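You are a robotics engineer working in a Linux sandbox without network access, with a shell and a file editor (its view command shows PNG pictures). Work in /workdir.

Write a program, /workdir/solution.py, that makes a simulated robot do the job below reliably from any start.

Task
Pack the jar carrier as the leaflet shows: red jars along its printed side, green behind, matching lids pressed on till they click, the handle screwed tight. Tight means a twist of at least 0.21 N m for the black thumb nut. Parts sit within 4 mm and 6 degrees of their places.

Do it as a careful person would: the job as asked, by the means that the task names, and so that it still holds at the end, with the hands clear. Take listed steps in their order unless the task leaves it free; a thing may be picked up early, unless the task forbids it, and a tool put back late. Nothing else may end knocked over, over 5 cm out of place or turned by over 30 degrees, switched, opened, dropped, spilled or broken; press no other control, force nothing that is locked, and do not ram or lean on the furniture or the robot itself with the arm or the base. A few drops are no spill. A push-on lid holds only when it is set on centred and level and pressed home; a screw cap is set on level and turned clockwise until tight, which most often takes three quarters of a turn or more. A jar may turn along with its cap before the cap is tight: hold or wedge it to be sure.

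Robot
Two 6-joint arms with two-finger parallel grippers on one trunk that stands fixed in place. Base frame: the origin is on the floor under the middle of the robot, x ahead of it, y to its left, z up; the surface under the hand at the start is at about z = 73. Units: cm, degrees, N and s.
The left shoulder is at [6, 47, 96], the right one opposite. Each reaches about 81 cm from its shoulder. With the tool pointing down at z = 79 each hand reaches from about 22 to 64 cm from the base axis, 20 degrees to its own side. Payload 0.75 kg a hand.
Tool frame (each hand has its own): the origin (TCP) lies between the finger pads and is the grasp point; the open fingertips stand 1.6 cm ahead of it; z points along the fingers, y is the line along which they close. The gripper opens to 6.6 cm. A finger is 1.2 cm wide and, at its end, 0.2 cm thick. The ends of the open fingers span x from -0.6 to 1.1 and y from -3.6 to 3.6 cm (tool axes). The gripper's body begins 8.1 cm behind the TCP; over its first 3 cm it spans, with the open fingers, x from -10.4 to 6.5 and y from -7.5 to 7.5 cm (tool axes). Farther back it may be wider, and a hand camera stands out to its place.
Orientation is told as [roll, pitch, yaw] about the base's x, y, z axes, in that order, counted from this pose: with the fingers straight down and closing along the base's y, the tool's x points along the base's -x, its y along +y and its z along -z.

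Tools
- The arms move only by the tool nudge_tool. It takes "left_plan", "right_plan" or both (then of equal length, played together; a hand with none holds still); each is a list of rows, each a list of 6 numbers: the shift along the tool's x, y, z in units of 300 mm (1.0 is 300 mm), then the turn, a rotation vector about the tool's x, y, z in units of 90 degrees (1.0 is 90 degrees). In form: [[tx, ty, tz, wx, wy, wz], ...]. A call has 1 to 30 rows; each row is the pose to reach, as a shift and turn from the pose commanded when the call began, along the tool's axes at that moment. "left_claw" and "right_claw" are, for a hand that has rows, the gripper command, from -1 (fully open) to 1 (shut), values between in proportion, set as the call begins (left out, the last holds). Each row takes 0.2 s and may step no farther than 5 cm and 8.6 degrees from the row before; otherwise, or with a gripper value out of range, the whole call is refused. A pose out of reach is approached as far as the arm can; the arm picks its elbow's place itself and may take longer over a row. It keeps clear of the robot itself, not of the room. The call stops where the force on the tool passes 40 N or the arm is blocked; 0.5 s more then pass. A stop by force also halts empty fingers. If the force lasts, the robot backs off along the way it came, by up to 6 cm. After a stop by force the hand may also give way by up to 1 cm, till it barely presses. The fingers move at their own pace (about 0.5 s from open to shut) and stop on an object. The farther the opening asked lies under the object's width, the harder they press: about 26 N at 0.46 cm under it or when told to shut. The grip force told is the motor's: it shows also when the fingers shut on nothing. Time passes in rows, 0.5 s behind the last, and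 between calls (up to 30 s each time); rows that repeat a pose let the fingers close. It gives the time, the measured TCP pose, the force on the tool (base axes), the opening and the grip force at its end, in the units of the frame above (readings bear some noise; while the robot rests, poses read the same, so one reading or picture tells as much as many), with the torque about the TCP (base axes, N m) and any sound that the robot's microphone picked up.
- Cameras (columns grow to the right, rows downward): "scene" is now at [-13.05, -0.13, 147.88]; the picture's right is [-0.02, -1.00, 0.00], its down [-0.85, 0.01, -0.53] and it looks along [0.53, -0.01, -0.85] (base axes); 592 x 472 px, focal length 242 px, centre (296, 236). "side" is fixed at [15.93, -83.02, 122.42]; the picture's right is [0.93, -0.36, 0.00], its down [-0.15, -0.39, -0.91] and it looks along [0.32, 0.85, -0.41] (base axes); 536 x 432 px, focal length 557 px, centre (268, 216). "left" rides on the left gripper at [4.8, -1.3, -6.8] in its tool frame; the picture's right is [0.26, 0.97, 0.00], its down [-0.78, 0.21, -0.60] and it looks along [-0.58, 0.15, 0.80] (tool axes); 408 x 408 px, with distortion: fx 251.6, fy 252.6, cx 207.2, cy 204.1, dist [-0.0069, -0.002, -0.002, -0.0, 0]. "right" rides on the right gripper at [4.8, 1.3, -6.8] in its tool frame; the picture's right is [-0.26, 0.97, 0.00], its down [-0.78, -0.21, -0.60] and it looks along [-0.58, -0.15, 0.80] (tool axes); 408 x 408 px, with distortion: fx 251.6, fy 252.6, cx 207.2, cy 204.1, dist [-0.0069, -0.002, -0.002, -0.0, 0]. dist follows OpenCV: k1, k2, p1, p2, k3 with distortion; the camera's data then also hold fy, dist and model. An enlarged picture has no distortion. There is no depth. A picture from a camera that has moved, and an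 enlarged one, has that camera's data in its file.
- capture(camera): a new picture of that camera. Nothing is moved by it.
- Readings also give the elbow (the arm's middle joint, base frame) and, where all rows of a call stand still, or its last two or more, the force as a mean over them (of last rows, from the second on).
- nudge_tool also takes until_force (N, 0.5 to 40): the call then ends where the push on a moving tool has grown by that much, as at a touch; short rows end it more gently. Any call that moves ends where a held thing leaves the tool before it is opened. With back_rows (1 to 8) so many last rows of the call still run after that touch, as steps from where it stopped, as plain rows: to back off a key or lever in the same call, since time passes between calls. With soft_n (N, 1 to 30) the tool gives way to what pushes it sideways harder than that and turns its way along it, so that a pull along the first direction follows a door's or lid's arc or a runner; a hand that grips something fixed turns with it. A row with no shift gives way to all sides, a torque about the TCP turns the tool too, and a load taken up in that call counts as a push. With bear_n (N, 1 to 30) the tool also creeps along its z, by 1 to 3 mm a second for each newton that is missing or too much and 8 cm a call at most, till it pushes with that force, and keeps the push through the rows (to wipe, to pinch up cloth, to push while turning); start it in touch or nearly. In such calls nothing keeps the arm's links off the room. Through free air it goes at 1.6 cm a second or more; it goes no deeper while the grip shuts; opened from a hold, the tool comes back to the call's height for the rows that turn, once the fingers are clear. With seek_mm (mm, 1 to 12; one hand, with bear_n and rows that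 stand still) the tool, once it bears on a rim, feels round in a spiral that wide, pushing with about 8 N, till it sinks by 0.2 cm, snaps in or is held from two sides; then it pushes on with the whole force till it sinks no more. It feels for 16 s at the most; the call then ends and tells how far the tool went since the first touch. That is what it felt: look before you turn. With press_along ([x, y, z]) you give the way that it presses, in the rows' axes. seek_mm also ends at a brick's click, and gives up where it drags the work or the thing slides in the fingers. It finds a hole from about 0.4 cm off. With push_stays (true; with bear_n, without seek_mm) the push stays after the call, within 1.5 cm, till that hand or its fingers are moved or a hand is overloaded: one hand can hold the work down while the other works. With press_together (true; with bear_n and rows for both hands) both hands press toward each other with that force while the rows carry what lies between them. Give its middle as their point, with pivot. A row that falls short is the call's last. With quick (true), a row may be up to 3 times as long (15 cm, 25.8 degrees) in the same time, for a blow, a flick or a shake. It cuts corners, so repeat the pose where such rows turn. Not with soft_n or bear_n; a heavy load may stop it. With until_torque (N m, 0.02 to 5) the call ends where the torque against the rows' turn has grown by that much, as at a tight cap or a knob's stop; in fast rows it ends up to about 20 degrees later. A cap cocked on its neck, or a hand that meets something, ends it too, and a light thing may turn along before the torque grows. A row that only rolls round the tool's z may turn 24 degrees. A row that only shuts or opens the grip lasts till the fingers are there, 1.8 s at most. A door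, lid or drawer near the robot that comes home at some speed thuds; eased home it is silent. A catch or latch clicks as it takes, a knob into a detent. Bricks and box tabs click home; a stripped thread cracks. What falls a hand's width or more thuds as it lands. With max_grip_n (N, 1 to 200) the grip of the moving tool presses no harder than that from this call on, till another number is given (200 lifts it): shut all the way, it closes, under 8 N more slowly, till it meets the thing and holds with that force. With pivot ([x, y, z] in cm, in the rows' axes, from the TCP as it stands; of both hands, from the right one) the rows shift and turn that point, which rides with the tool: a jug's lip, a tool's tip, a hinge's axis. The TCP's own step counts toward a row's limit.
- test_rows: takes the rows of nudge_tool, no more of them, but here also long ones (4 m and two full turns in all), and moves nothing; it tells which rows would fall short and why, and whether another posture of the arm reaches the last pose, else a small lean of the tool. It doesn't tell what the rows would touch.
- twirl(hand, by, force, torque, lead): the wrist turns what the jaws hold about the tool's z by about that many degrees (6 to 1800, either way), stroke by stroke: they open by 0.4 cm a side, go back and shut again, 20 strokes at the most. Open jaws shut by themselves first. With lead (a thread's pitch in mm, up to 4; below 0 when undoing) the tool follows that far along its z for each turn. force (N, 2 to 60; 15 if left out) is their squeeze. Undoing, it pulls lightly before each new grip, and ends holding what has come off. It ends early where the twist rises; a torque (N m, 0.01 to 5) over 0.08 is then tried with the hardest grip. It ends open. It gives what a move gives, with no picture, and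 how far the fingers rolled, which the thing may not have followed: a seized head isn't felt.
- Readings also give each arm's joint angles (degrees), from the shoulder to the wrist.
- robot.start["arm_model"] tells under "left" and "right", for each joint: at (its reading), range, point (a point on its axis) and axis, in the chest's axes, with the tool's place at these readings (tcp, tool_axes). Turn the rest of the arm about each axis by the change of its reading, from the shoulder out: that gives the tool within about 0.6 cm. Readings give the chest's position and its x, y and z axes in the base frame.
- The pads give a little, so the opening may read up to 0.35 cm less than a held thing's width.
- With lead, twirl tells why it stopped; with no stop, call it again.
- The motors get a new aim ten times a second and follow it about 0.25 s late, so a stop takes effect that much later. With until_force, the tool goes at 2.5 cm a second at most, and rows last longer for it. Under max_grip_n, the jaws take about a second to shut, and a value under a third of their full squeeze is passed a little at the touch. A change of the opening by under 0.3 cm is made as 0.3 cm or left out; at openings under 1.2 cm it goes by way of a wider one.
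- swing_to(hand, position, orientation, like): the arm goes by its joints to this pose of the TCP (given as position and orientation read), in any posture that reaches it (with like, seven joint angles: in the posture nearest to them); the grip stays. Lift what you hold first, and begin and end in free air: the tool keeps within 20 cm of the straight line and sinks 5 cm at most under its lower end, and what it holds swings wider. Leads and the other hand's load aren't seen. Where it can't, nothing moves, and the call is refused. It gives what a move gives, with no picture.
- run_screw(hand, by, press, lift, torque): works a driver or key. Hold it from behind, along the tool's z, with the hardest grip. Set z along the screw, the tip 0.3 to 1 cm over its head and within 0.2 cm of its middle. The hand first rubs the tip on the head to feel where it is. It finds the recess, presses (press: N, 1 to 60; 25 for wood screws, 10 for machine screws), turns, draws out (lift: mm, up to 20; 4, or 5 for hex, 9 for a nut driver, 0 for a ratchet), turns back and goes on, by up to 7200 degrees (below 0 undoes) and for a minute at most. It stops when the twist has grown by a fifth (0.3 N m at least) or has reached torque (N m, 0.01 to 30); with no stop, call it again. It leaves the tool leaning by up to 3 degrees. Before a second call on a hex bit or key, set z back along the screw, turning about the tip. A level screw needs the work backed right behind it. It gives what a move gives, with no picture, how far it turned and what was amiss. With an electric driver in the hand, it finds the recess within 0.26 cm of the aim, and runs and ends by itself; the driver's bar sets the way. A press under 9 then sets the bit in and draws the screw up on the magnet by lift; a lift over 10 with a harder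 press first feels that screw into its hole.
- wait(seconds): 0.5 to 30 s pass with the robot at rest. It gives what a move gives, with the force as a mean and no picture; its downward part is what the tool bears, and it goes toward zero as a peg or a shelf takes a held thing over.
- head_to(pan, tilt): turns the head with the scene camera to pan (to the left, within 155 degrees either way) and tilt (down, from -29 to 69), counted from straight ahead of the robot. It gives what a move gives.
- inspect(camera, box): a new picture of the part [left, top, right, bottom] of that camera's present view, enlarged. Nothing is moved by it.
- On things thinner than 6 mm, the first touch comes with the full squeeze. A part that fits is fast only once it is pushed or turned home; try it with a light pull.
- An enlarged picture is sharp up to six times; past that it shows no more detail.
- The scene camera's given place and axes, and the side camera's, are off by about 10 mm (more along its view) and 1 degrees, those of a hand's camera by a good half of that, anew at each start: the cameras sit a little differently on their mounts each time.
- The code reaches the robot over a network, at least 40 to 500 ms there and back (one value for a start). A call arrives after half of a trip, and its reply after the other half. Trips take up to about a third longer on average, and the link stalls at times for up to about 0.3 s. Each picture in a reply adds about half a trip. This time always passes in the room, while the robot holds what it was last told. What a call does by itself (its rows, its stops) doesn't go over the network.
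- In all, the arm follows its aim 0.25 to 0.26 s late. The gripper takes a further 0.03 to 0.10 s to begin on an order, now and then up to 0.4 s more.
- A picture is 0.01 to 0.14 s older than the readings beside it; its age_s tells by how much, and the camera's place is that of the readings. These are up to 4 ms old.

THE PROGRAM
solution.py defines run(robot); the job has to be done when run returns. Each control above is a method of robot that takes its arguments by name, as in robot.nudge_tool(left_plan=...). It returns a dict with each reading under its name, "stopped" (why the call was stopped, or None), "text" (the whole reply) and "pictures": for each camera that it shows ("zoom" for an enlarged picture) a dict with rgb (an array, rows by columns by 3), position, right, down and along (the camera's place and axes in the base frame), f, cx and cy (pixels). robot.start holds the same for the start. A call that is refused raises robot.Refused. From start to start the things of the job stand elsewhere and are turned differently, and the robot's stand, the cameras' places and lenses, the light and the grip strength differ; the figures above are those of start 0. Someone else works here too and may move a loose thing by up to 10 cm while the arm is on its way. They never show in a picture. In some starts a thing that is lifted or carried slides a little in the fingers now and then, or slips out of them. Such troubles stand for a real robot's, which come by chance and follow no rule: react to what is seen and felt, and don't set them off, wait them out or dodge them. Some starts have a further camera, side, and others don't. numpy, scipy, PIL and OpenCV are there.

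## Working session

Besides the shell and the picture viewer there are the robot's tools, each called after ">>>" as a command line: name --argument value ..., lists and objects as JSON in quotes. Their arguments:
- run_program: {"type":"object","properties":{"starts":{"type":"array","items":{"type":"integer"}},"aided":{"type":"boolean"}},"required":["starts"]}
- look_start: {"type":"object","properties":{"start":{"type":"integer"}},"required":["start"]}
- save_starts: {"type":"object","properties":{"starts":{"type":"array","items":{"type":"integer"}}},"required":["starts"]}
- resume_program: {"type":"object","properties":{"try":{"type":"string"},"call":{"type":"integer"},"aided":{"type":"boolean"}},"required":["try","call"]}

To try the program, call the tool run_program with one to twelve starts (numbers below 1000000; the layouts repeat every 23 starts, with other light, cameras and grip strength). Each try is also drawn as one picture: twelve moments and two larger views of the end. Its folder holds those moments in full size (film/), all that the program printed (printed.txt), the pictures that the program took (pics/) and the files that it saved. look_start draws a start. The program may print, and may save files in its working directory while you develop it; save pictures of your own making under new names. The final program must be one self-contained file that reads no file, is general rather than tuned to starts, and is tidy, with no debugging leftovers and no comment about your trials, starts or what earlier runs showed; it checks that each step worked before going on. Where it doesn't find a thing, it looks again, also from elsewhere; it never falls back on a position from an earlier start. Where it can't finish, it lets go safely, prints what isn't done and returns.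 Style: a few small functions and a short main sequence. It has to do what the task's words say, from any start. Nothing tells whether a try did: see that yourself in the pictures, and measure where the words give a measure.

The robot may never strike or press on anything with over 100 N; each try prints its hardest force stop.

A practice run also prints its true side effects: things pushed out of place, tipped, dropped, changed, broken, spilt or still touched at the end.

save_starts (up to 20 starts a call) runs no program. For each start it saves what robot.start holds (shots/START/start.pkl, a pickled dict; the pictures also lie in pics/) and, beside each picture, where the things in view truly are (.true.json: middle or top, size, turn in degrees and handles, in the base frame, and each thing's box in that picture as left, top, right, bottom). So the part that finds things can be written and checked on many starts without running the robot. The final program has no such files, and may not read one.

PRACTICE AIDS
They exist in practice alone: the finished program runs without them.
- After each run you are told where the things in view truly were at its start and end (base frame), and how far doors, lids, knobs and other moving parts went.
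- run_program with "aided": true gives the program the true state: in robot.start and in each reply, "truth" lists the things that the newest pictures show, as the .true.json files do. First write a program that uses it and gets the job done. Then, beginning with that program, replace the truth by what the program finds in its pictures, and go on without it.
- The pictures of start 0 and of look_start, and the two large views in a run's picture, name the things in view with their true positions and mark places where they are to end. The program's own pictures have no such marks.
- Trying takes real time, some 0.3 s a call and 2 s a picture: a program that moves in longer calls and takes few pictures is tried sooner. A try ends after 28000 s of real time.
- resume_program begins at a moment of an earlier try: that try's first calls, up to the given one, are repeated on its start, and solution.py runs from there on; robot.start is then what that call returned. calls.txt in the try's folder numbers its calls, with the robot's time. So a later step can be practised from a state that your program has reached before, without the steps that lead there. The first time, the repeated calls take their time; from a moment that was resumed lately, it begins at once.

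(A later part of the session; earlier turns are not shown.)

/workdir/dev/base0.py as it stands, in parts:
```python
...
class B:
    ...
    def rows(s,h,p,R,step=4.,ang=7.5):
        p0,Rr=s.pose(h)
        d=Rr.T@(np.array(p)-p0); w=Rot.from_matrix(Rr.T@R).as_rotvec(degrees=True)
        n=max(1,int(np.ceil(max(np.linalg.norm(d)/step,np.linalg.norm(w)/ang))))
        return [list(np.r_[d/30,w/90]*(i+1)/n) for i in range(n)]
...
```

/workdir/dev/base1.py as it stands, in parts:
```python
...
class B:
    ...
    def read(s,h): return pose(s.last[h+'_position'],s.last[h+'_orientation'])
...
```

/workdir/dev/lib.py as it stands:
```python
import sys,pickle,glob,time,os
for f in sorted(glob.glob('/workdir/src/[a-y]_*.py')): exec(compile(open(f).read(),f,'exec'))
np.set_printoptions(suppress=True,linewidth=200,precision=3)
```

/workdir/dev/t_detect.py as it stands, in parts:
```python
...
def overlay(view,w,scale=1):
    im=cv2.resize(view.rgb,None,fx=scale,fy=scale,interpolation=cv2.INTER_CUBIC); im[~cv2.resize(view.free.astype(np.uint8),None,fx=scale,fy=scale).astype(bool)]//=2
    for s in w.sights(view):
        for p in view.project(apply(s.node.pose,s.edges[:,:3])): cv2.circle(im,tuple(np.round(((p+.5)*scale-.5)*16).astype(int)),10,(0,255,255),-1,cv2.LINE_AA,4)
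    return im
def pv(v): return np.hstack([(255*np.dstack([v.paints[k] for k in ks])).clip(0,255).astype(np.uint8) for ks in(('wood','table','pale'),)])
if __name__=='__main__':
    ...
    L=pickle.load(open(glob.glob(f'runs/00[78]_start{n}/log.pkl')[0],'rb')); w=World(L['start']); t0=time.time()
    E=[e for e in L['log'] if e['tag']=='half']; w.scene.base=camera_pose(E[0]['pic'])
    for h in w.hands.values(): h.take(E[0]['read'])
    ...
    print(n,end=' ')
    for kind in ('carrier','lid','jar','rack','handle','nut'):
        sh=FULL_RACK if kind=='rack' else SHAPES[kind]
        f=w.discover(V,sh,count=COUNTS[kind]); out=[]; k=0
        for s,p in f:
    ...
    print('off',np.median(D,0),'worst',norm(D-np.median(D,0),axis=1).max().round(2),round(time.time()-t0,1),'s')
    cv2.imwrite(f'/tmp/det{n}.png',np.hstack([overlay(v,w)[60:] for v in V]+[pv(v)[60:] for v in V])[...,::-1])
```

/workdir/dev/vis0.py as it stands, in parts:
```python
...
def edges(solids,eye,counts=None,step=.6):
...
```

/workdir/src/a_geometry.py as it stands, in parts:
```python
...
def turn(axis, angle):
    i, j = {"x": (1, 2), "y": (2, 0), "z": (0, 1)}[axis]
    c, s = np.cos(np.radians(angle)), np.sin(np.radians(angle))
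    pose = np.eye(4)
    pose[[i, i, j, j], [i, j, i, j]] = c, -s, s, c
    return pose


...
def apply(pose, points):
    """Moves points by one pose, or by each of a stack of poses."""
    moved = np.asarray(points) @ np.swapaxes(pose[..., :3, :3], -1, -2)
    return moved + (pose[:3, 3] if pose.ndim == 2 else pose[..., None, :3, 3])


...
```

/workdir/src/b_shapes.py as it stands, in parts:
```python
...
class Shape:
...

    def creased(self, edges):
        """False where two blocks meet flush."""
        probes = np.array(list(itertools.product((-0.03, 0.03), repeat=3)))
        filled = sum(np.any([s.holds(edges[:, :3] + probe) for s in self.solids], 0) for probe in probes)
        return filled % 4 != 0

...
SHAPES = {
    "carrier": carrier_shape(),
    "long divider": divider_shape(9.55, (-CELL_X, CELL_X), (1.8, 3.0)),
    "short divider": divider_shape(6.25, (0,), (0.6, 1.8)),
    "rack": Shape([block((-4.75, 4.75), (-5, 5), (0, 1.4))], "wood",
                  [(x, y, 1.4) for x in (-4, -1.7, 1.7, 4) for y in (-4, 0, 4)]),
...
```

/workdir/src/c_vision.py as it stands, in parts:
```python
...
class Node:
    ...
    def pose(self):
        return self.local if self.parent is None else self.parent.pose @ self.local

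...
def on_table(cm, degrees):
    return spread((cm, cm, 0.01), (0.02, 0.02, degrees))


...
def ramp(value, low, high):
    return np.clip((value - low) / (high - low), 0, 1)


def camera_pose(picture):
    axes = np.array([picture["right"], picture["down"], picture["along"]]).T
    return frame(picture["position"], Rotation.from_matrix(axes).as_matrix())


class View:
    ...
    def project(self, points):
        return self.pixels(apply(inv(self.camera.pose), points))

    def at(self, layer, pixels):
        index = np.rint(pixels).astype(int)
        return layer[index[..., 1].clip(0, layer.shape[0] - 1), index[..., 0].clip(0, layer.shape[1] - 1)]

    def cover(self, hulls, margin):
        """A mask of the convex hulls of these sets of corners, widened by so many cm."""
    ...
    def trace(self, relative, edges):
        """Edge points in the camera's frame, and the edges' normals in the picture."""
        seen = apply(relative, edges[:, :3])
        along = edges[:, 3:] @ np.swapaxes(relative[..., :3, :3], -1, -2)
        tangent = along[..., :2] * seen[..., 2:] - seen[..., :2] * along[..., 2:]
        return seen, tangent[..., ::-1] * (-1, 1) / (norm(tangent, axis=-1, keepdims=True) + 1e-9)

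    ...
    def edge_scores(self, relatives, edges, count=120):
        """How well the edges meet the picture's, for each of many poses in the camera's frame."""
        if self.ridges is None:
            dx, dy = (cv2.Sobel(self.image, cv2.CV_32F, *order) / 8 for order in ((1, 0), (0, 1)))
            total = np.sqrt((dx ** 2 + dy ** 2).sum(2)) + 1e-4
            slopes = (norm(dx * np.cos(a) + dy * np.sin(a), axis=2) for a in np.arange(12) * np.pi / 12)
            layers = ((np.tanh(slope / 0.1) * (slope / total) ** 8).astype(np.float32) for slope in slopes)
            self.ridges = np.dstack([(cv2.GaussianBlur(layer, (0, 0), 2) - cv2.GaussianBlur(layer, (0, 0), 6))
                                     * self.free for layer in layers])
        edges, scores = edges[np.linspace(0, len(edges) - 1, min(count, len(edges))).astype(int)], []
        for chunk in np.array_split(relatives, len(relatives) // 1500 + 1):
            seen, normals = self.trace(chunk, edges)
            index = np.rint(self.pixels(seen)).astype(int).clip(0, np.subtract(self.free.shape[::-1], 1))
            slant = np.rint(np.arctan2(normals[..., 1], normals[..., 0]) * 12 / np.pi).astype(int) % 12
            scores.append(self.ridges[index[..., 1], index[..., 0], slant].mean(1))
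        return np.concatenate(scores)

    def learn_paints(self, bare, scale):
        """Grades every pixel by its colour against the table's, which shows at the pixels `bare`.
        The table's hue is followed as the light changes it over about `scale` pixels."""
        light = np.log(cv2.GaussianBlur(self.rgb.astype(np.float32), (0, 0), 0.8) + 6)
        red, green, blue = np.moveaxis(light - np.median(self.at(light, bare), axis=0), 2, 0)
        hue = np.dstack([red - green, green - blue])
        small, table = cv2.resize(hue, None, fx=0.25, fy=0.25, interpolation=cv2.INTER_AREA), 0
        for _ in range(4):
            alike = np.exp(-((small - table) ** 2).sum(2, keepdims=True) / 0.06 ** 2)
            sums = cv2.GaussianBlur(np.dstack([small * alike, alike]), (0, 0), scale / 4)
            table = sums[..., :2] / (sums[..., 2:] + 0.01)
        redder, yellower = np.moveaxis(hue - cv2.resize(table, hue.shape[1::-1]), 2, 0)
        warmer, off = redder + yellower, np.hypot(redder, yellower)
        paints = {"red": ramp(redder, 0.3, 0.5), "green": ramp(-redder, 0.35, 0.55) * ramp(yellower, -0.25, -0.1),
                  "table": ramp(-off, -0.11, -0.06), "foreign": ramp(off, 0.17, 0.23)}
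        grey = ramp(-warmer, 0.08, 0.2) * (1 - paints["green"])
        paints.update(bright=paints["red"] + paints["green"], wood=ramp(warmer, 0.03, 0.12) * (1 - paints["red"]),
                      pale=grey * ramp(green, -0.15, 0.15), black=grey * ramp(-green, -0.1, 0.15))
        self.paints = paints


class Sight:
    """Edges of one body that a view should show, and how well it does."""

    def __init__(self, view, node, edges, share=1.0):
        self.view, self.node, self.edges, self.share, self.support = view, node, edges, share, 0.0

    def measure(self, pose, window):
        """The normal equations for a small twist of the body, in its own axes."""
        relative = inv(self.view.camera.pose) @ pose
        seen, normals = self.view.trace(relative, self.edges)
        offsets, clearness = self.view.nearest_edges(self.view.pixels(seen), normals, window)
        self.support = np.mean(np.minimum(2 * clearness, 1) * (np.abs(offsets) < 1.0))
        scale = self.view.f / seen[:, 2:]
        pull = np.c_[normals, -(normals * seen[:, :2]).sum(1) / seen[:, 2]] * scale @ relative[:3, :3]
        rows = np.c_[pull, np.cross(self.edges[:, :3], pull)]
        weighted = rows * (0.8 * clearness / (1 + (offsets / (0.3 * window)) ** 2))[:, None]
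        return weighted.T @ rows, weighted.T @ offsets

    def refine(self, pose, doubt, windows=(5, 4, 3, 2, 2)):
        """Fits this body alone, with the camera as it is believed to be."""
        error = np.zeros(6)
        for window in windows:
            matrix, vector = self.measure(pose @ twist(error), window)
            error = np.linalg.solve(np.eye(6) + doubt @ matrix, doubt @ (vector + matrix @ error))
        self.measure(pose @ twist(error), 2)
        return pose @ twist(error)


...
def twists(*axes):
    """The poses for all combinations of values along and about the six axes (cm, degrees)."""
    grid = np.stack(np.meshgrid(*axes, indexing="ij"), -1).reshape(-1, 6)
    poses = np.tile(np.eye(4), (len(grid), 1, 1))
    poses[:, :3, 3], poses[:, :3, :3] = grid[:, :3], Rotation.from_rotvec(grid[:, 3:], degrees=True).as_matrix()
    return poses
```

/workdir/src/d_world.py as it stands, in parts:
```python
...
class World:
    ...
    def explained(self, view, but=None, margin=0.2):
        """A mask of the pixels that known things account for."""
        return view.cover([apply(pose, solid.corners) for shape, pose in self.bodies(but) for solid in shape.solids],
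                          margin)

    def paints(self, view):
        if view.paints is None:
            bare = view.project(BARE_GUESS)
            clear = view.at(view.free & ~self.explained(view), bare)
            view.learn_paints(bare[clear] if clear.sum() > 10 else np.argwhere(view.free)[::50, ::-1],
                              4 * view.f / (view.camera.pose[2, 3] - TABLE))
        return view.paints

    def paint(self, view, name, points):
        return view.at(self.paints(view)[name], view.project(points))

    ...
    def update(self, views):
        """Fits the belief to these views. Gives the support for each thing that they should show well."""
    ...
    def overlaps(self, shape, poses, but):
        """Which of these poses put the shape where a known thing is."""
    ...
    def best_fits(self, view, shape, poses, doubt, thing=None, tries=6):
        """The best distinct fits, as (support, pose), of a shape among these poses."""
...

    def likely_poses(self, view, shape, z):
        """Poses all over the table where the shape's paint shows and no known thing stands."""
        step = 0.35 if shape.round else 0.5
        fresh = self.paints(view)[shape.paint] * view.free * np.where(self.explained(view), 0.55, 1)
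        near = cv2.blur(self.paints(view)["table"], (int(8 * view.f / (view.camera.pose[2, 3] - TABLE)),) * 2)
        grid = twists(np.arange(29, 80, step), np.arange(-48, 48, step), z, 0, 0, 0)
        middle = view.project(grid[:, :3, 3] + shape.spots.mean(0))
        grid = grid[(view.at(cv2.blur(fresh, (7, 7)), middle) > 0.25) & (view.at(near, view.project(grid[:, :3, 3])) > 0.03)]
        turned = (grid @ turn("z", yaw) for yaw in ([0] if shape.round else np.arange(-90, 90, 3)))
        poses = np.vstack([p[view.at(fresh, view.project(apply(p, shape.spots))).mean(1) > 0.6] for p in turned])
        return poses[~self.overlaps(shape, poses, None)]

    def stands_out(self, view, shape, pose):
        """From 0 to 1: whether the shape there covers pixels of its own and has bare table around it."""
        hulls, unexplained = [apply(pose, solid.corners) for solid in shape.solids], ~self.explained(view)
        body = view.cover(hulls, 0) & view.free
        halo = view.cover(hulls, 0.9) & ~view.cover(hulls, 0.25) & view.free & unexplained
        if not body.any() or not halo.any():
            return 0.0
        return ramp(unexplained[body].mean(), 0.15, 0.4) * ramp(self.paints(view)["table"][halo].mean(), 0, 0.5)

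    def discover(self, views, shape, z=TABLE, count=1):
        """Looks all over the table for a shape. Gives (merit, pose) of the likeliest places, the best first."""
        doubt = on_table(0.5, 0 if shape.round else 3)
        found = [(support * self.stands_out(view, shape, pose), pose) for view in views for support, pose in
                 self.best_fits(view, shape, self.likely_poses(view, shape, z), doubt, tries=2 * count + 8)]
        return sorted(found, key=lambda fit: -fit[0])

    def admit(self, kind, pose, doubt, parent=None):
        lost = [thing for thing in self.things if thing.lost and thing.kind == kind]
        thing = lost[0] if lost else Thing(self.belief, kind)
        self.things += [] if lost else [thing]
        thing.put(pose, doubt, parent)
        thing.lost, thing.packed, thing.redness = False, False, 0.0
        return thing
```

View /tmp/a.png

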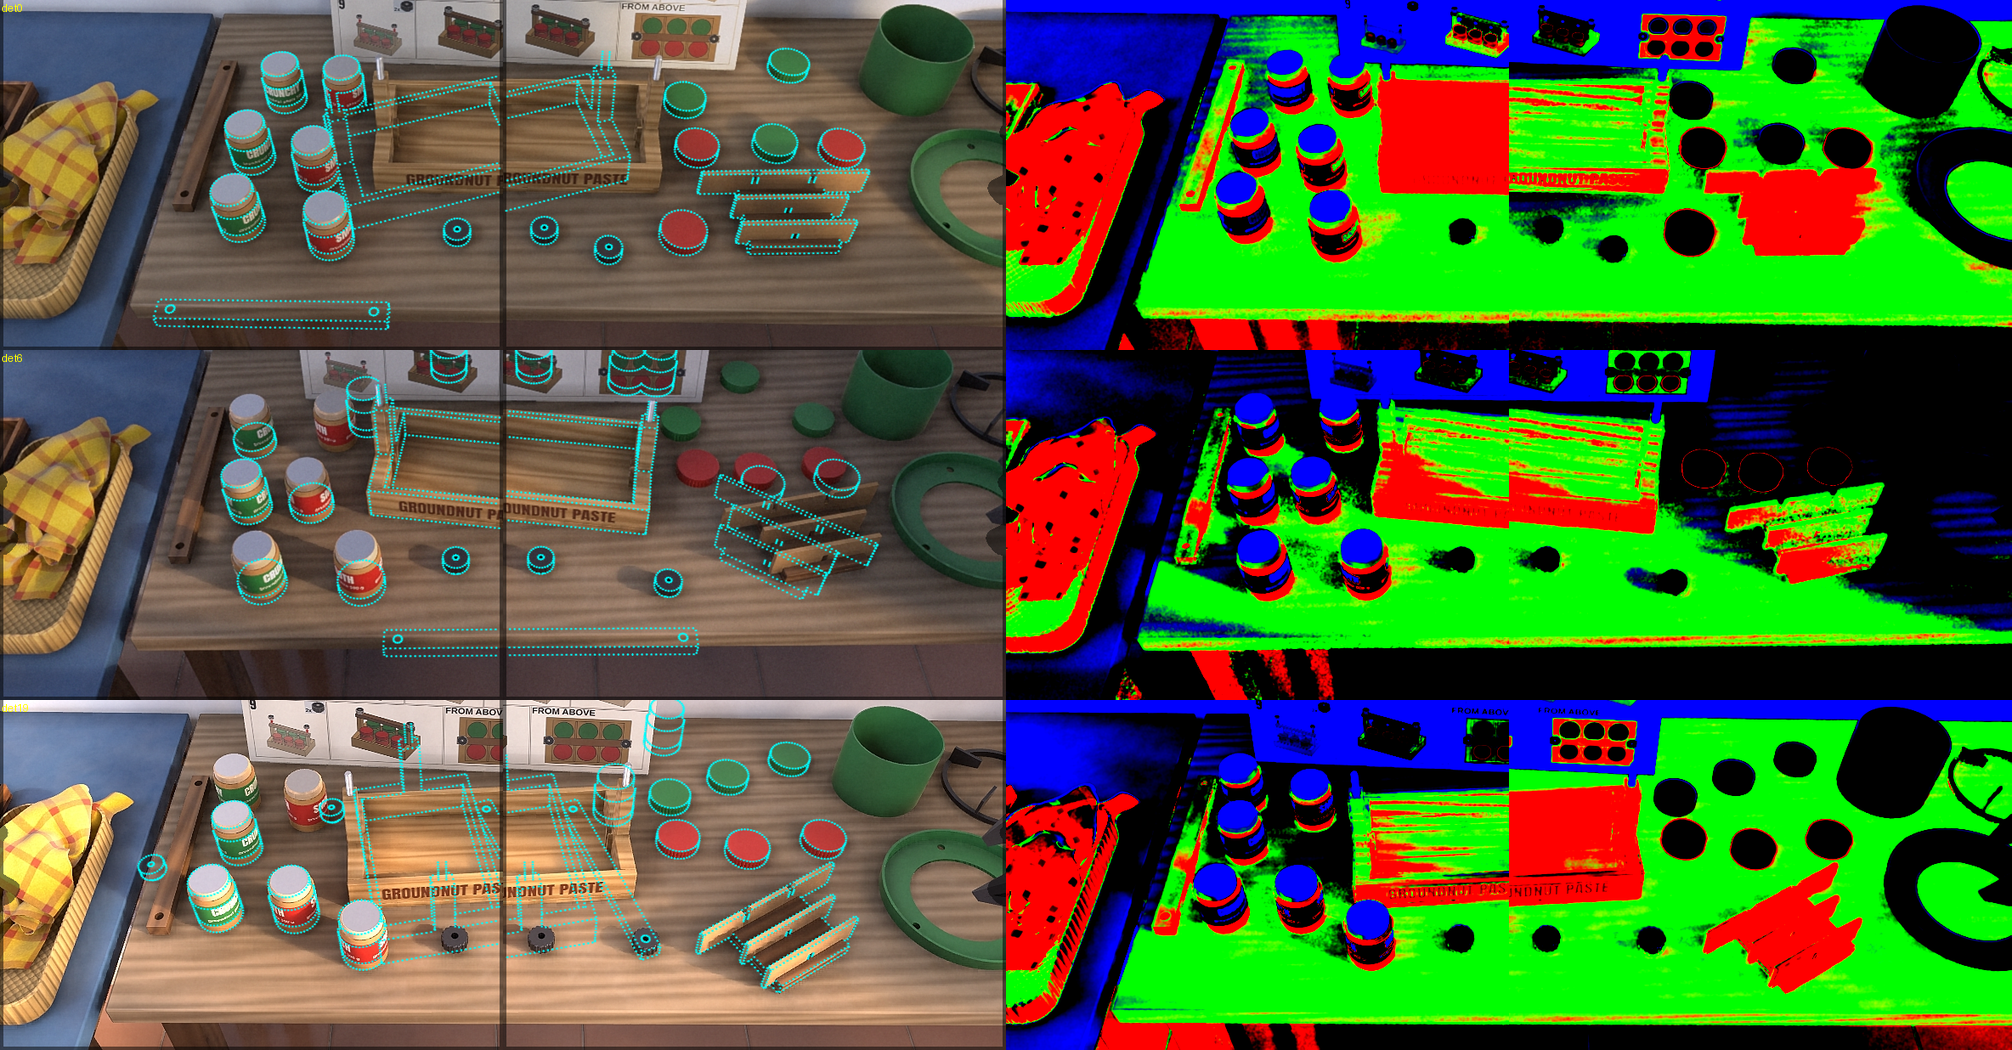

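```bash
cd /workdir; python3 - <<'E'
s=open('src/c_vision.py').read()
a=s.index('    def learn_paints'); b=s.index('class Sight')
s=s[:a]+'''    def learn_paints(self, bare):
        """Grades every pixel by its colour against the table's, which shows at the pixels `bare`."""
        light = np.log(cv2.GaussianBlur(self.rgb.astype(np.float32), (0, 0), 0.8) + 6)
        red, green, blue = np.moveaxis(light - np.median(self.at(light, bare), axis=0), 2, 0)
        warmth, tint = red - blue, red - green - 0.6 * (green - blue)
        paints = {"red": ramp(red - green, 0.3, 0.5), "warmth": warmth.clip(-0.45, 0.6),
                  "green": ramp(green - red, 0.35, 0.55) * ramp(green - blue, -0.3, -0.15)}
        grey = ramp(-warmth, 0.05, 0.18) * (1 - paints["green"])
        paints.update(bright=paints["red"] + paints["green"], pale=grey * ramp(green, -0.15, 0.15),
                      black=grey * ramp(-green, -0.1, 0.15))
        paints["table"] = (ramp(-np.abs(tint), -0.16, -0.11) * ramp(-np.abs(warmth), -0.6, -0.5)
                           * (1 - ramp(-warmth, 0.1, 0.2) * ramp(green, 0.2, 0.35)))
        self.paints = paints

    def warm_rims(self, relatives, edges, gap):
        """For each pose, the share of the outline that is warmer in hue inside than outside."""
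        warmth, scores = cv2.GaussianBlur(self.paints["warmth"], (0, 0), gap / 2), []
        for chunk in np.array_split(relatives, len(relatives) // 2000 + 1):
            seen, normals = self.trace(chunk, edges)
            facing = [(edges[:, k:k + 3] @ np.swapaxes(chunk[:, :3, :3], 1, 2) * seen).sum(2) < 0 for k in (6, 9)]
            outward = facing[0].astype(int) - facing[1]
            pixels, step = self.pixels(seen), gap * normals * outward[..., None]
            rise = ramp(self.at(warmth, pixels - step) - self.at(warmth, pixels + step), 0.02, 0.09)
            scores.append((rise * self.at(self.free, pixels)).sum(1) / np.abs(outward).sum(1).clip(1))
        return np.concatenate(scores)


'''+s[b:]
s=s.replace("along = edges[:, 3:] @","along = edges[:, 3:6] @")
s=s.replace("edges, scores = edges[np.linspace(0, len(edges) - 1, min(count, len(edges))).astype(int)], []","edges, scores = thinned(edges, count), []")
s=s.replace("def camera_pose","def thinned(rows, count):\n    return rows[np.linspace(0, len(rows) - 1, min(count, len(rows))).astype(int)]\n\n\ndef camera_pose")
open('src/c_vision.py','w').write(s)

s=open('src/b_shapes.py').read()
s=s.replace('''    def creased(self''','''    def rims(self):
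        """The edges of blocks that lie on the whole's convex hull, each with the normals of its two faces,
        ordered so that the edge's normal in a picture points outward when the first one faces the camera."""
        hull, rims = ConvexHull(self.corners).equations, []
        for solid in (solid for solid in self.solids if not solid.tube):
            for edge in solid.edges[self.creased(solid.edges)]:
                if (hull[:, :3] @ edge[:3] + hull[:, 3]).max() > -0.01:
                    first, second = solid.planes[np.abs(solid.planes @ np.r_[edge[:3], 1]) < 1e-3, :3]
                    rims.append(np.r_[edge[:3], np.cross(first, second), first, second])
        return np.array(rims)

    def creased(self''')
open('src/b_shapes.py','w').write(s)

s=open('src/d_world.py').read()
s=s.replace('''[::50, ::-1],
                              4 * view.f / (view.camera.pose[2, 3] - TABLE))''','[::50, ::-1])')
a=s.index('    def likely_poses'); b=s.index('    def admit')
s=s[:a]+'''    def likely_poses(self, view, shape, z):
        """Poses all over the table where the shape's paint shows and no known thing stands."""
        step, paints = 0.35 if shape.round else 0.9, self.paints(view)
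        scale = view.f / norm(view.camera.pose[:3, 3] - (50, 0, TABLE))
        grid = twists(np.arange(31, 80, step), np.arange(-48, 48, step), z, 0, 0, 0)
        pixels = view.project(grid[:, :3, 3])
        grid = grid[view.at(view.free, pixels) & (view.at(cv2.blur(paints["table"], (int(9 * scale),) * 2), pixels) > 0.1)]
        if shape.round:
            poses = grid[self.paint(view, shape.paint, apply(grid, shape.spots)).mean(1) > 0.6]
            return poses[~self.overlaps(shape, poses, None)]
        rims, to_camera = shape.rims(), inv(view.camera.pose)
        grid = grid[~self.overlaps(SHAPES["nut"], grid, None)]
        poses = np.vstack([grid @ turn("z", yaw) for yaw in np.arange(-90, 90, 5)])
        poses = poses[np.argsort(-view.warm_rims(to_camera @ poses, thinned(rims, 40), 0.7 * scale))[:2000]]
        poses = poses[~self.overlaps(shape, poses, None)][:300]
        poses = (poses[:, None] @ twists((-0.3, 0, 0.3), (-0.3, 0, 0.3), 0, 0, 0, (-1.7, 0, 1.7))).reshape(-1, 4, 4)
        return poses[np.argsort(-view.warm_rims(to_camera @ poses, thinned(rims, 100), 0.3 * scale))[:1500]]

    def stands_out(self, view, shape, pose):
        """From 0 to 1: whether the shape there covers pixels of its own and has bare table around it."""
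        hulls, unexplained = [apply(pose, solid.corners) for solid in shape.solids], ~self.explained(view)
        body = view.cover(hulls, 0) & view.free
        halo = view.cover(hulls, 1.0) & ~view.cover(hulls, 0.3) & view.free & unexplained
        if not body.any() or not halo.any():
            return 0.0
        merit = ramp(unexplained[body].mean(), 0.15, 0.4) * ramp(self.paints(view)["table"][halo].mean(), 0, 0.4)
        if shape.round:
            return merit
        return merit * ramp(view.warm_rims(inv(view.camera.pose) @ pose[None], shape.rims(), 2.5)[0], 0.2, 0.7)

    def discover(self, views, shape, z=TABLE, count=1):
        """Looks all over the table for a shape. Gives (merit, pose) of the likeliest places, the best first."""
        doubt = on_table(0.5, 0 if shape.round else 3)
        found = [(support * self.stands_out(view, shape, pose), pose) for view in views for support, pose in
                 self.best_fits(view, shape, self.likely_poses(view, shape, z), doubt, tries=2 * count + 8)]
        return sorted(found, key=lambda fit: -fit[0])

'''+s[b:]
open('src/d_world.py','w').write(s)
s=open('dev/t_detect.py').read()
s=s.replace("('wood','table','pale')","('warmth','table','pale')").replace("e['tag']=='half'","e['tag'] in('half','all')").replace("[overlay(v,w)[60:] for v in V]+[pv(v)[60:] for v in V]","[overlay(V[2],w)[120:380],pv(V[2])[120:380]]")
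s=s.replace("for kind in ('carrier','lid','jar','rack','handle','nut')","for kind in ('carrier','jar','lid','rack','handle','nut')").replace("f=w.discover(V,sh","f=w.discover(V[:2] if sh.round else V[2:],sh")
open('dev/t_detect.py','w').write(s)
E
cat > dev/par.sh <<'E'
#!/bin/bash
# usage: par.sh script  -> runs on starts 0-19 in two halves
export OMP_NUM_THREADS=1 OPENBLAS_NUM_THREADS=1
python3 $1 0 1 2 3 4 5 6 7 8 9 > /tmp/o1 2>&1 &
python3 $1 10 11 12 13 14 15 16 17 18 19 > /tmp/o2 2>&1; wait; cat /tmp/o1 /tmp/o2 | sed 's/\b0\././g'
E
chmod +x dev/par.sh; dev/par.sh dev/t_detect.py
```

```text
0 carri .74; jar .87 .87 .82 .73 .70 .70 |.43@66,16; lid 1.00 1.00 .99 .97 .96 .95 |.67@74,-3; rack .61 |.38@44,-27; handl .94; nut .98 .98 |.55@45,-42; off [-.233 -.611] worst .79 7.2 s
1 carri .77; jar .89 .88 .88 .87 .85 .57 |.51@71,-12; lid 1.00 1.00 1.00 .99 .99 .99 |.46@52,-44; rack .79 |.15@73,-10; handl .96; nut .98 .97 |.59@66,-35; off [-.887 -.612] worst .54 6.9 s
2 carri .70; jar .91 .89 .88 .87 .67 .66 |.49@65,20; lid .84 .81 .80 .78 .73 .73 |.50@60,-39; rack .79 |.16@71,-10; handl .92; nut .87 .85 |.61@70,2; off [-2.633  2.316] worst 3.96 6.9 s
3 carri .82; jar .91 .91 .90 .89 .86 .79 |.54@73,-27; lid 1.00 1.00 1.00 .99 .99 .97 |.51@73,-8; rack .87 |.27@72,-25; handl .94; nut .95 .95 |.54@72,-11; off [-.989 -.968] worst .67 6.6 s
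4 carri .84; jar .90 .89 .89 .86 .86 .60 |.53@71,-30; lid 1.00 1.00 1.00 .99 .97 .95 |.59@74,1; rack .89 |.22@73,-17; handl .95; nut .98 .95 |.51@73,32; off [-1.174 -1.526] worst 3.0 6.7 s
5 carri .72; jar .79 .66 .65 .64 .64 .53 |.48@68,-10; lid .93 .86 .84 .81 .79 .78 |.51@77,-10; rack .63 |.22@80,-10; handl .94 |.52@75,-45; nut .98 .97 |.69@77,-30; off [1.699 .784] worst 1.96 7.1 s
6 carri .58; jar .81 .80 .75 .74 .70 .64 |.59@70,17; lid 1.00 1.00 .99 .99 .91 .89 |.66@78,4; rack .79 |.31@77,-14; handl .92 |.21@51,43; nut 1.00 .97 |.59@77,0; off [3.028 .463] worst 3.47 6.9 s
7 carri .83; jar .93 .90 .88 .87 .72 .70 |.49@71,-0; lid .99 .97 .97 .97 .96 .93 |.72@72,5; rack .86 |.16@51,46; handl .90 |.42@74,-36; nut .98 .90 |.58@71,3; off [-1.206 -2.068] worst 3.05 6.5 s
8 carri .58 |.09@76,-39; jar .86 .83 .78 .71 .66 .54 |.44@69,3; lid .86 .82 .82 .74 .74 .66 |.52@78,-11; rack .60 |.51@46,-37; handl .92; nut .97 .95 |.51@78,-11; off [ 2.029 -.801] worst 3.52 6.8 s
9 carri .60; jar .77 .70 .68 .66 .61 .54 |.42@63,-5; lid 1.00 .99 .99 .99 .99 .97 |.57@79,-3; rack .64 |.20@77,-5; handl .85 |.58@79,-27; nut .98 .98 |.57@60,-44; off [2.517 .583] worst 4.15 7.1 s
10 carri .64; jar .91 .89 .86 .86 .83 .82 |.44@62,14; lid 1.00 .99 .99 .97 .97 .93 |.52@73,-20; rack .75 |.19@71,-17; handl .84; nut .90 .85 |.61@71,-2; off [-2.584 -.654] worst 3.55 7.2 s
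11 carri .81; jar .89 .89 .86 .85 .80 .78 |.57@76,-4; lid 1.00 .99 .99 .97 .97 .97 |.59@41,-36; rack .70 |.55@40,-15; handl .91 |.41@68,-45; nut .98 .92 |.64@58,-40; off [-.373 -.32 ] worst .56 7.1 s
12 carri .60; jar .68 .68 .68 .66 .65 .63 |.54@65,-13; lid .87 .87 .86 .85 .81 .80 |.46@73,-12; rack .65 |.17@76,-10; handl .84 |.36@69,-48; nut .84 .77 |.60@66,-48; off [1.715 .303] worst 1.34 7.0 s
13 carri .76; jar .91 .88 .88 .84 .80 .74 |.55@62,-9; lid 1.00 1.00 .99 .99 .99 .96 |.53@70,-3; rack .84 |.21@73,-6; handl .84 |.45@68,-46; nut .89 .85 |.61@62,-44; off [-1.115 -1.181] worst 1.05 6.8 s
14 carri .76; jar .93 .90 .89 .86 .85 .84 |.59@71,-0; lid .99 .99 .99 .99 .97 .97 |.56@74,1; rack .63 |.47@44,-24; handl .95; nut .98 .95 |.61@50,-40; off [-.712  .532] worst .43 6.6 s
15 carri .70; jar .75 .74 .68 .65 .64 .63 |.56@72,26; lid .88 .81 .81 .79 .77 .77 |.66@78,11; rack .75 |.16@77,-7; handl .87 |.59@56,39; nut .98 .97 |.53@69,-48; off [ 2.424 -1.567] worst 1.43 7.0 s
16 carri .62; jar .75 .72 .71 .67 .65 .55 |.55@41,26; lid .80 .76 .71 .70 .67 .46 |.46@53,-47; rack .62 |.52@41,-22; handl .88 |.55@65,-15; nut .91 .84 |.55@67,35; off [-1.404  1.703] worst 8.01 6.6 s
17 carri .83; jar .91 .87 .84 .83 .76 .53 |.51@74,-21; lid 1.00 1.00 .99 .99 .97 .95 |.45@44,-43; rack .68 |.14@71,-18; handl .93 |.16@47,43; nut 1.00 .98 |.53@50,36; off [-2.333  1.098] worst 3.7 6.6 s
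18 carri .82; jar .93 .88 .75 .74 .61 .54 |.54@77,-21; lid 1.00 1.00 1.00 .99 .99 .96 |.50@76,-1; rack .56 |.14@75,-17; handl .93; nut .97 .95 |.65@74,-4; off [ .6   -2.179] worst .71 6.7 s
19 carri .78; jar .92 .86 .81 .73 .59 .57 |.52@65,21; lid 1.00 .99 .99 .97 .96 .96 |.74@73,9; rack .82 |.70@41,-27; handl .93 |.18@41,44; nut .98 .95 |.63@63,16; off [-.589  2.411] worst .81 6.9 s
```

```bash
cd /workdir; ls -la . src dev runs | head -100; wc -l src/*
```

```text
.:
total 36
drwxr-xr-x  8 agent agent 4096 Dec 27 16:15 .
drwxr-xr-x 22 root  root  4096 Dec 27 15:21 ..
drwxr-xr-x  2 agent agent 4096 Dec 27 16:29 dev
drwxr-xr-x  2 agent agent 4096 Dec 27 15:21 pics
drwxr-xr-x 29 agent agent 4096 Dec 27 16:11 runs
drwxr-xr-x 22 agent agent 4096 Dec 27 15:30 shots
-rw-r--r--  1 agent agent 3381 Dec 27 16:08 solution.py
drwxr-xr-x  2 agent agent 4096 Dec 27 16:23 src
drwxr-xr-x  3 agent agent 4096 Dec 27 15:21 start0

dev:
total 68
drwxr-xr-x 2 agent agent 4096 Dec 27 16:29 .
drwxr-xr-x 8 agent agent 4096 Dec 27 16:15 ..
-rw-r--r-- 1 agent agent 1549 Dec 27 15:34 base0.py
-rw-r--r-- 1 agent agent 2531 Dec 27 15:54 base1.py
-rw-r--r-- 1 agent agent 4102 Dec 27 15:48 calib0.py
-rw-r--r-- 1 agent agent 3604 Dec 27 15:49 calib1.py
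-rw-r--r-- 1 agent agent 4128 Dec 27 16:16 finger.py
-rw-r--r-- 1 agent agent 2078 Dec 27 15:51 kin0.py
-rw-r--r-- 1 agent agent 1483 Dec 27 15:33 layouts.py
-rw-r--r-- 1 agent agent  186 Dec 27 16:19 lib.py
-rw-r--r-- 1 agent agent  657 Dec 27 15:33 mont.py
-rwxr-xr-x 1 agent agent  272 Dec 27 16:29 par.sh
-rw-r--r-- 1 agent agent 2059 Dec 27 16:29 t_detect.py
-rw-r--r-- 1 agent agent 5499 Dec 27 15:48 vis0.py

runs:
total 116
drwxr-xr-x 29 agent agent 4096 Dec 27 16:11 .
drwxr-xr-x  8 agent agent 4096 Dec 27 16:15 ..
drwxr-xr-x  4 agent agent 4096 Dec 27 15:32 002_start0
drwxr-xr-x  4 agent agent 4096 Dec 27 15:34 003_start0
drwxr-xr-x  4 agent agent 4096 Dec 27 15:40 004_start0
drwxr-xr-x  4 agent agent 4096 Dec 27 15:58 005_start0
drwxr-xr-x  4 agent agent 4096 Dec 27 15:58 005_start15
drwxr-xr-x  4 agent agent 4096 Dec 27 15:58 005_start5
drwxr-xr-x  4 agent agent 4096 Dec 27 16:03 006_start5
drwxr-xr-x  4 agent agent 4096 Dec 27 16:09 007_start0
drwxr-xr-x  4 agent agent 4096 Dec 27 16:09 007_start1
drwxr-xr-x  4 agent agent 4096 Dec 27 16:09 007_start2
drwxr-xr-x  4 agent agent 4096 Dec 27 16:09 007_start3
drwxr-xr-x  4 agent agent 4096 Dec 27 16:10 007_start4
drwxr-xr-x  4 agent agent 4096 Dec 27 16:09 007_start5
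drwxr-xr-x  4 agent agent 4096 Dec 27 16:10 007_start6
drwxr-xr-x  4 agent agent 4096 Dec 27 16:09 007_start7
drwxr-xr-x  4 agent agent 4096 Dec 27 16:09 007_start8
drwxr-xr-x  4 agent agent 4096 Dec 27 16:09 007_start9
drwxr-xr-x  4 agent agent 4096 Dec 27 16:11 008_start10
drwxr-xr-x  4 agent agent 4096 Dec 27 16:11 008_start11
drwxr-xr-x  4 agent agent 4096 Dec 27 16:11 008_start12
drwxr-xr-x  4 agent agent 4096 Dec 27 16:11 008_start13
drwxr-xr-x  4 agent agent 4096 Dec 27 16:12 008_start14
drwxr-xr-x  4 agent agent 4096 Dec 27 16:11 008_start15
drwxr-xr-x  4 agent agent 4096 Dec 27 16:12 008_start16
drwxr-xr-x  4 agent agent 4096 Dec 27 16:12 008_start17
drwxr-xr-x  4 agent agent 4096 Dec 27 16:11 008_start18
drwxr-xr-x  4 agent agent 4096 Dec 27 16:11 008_start19

src:
total 52
drwxr-xr-x 2 agent agent  4096 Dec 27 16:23 .
drwxr-xr-x 8 agent agent  4096 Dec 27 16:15 ..
-rw-r--r-- 1 agent agent  3582 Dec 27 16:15 a_geometry.py
-rw-r--r-- 1 agent agent  7847 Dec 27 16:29 b_shapes.py
-rw-r--r-- 1 agent agent 12957 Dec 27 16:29 c_vision.py
-rw-r--r-- 1 agent agent 12938 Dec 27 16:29 d_world.py
  113 src/a_geometry.py
  157 src/b_shapes.py
  262 src/c_vision.py
  229 src/d_world.py
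  761 total
```

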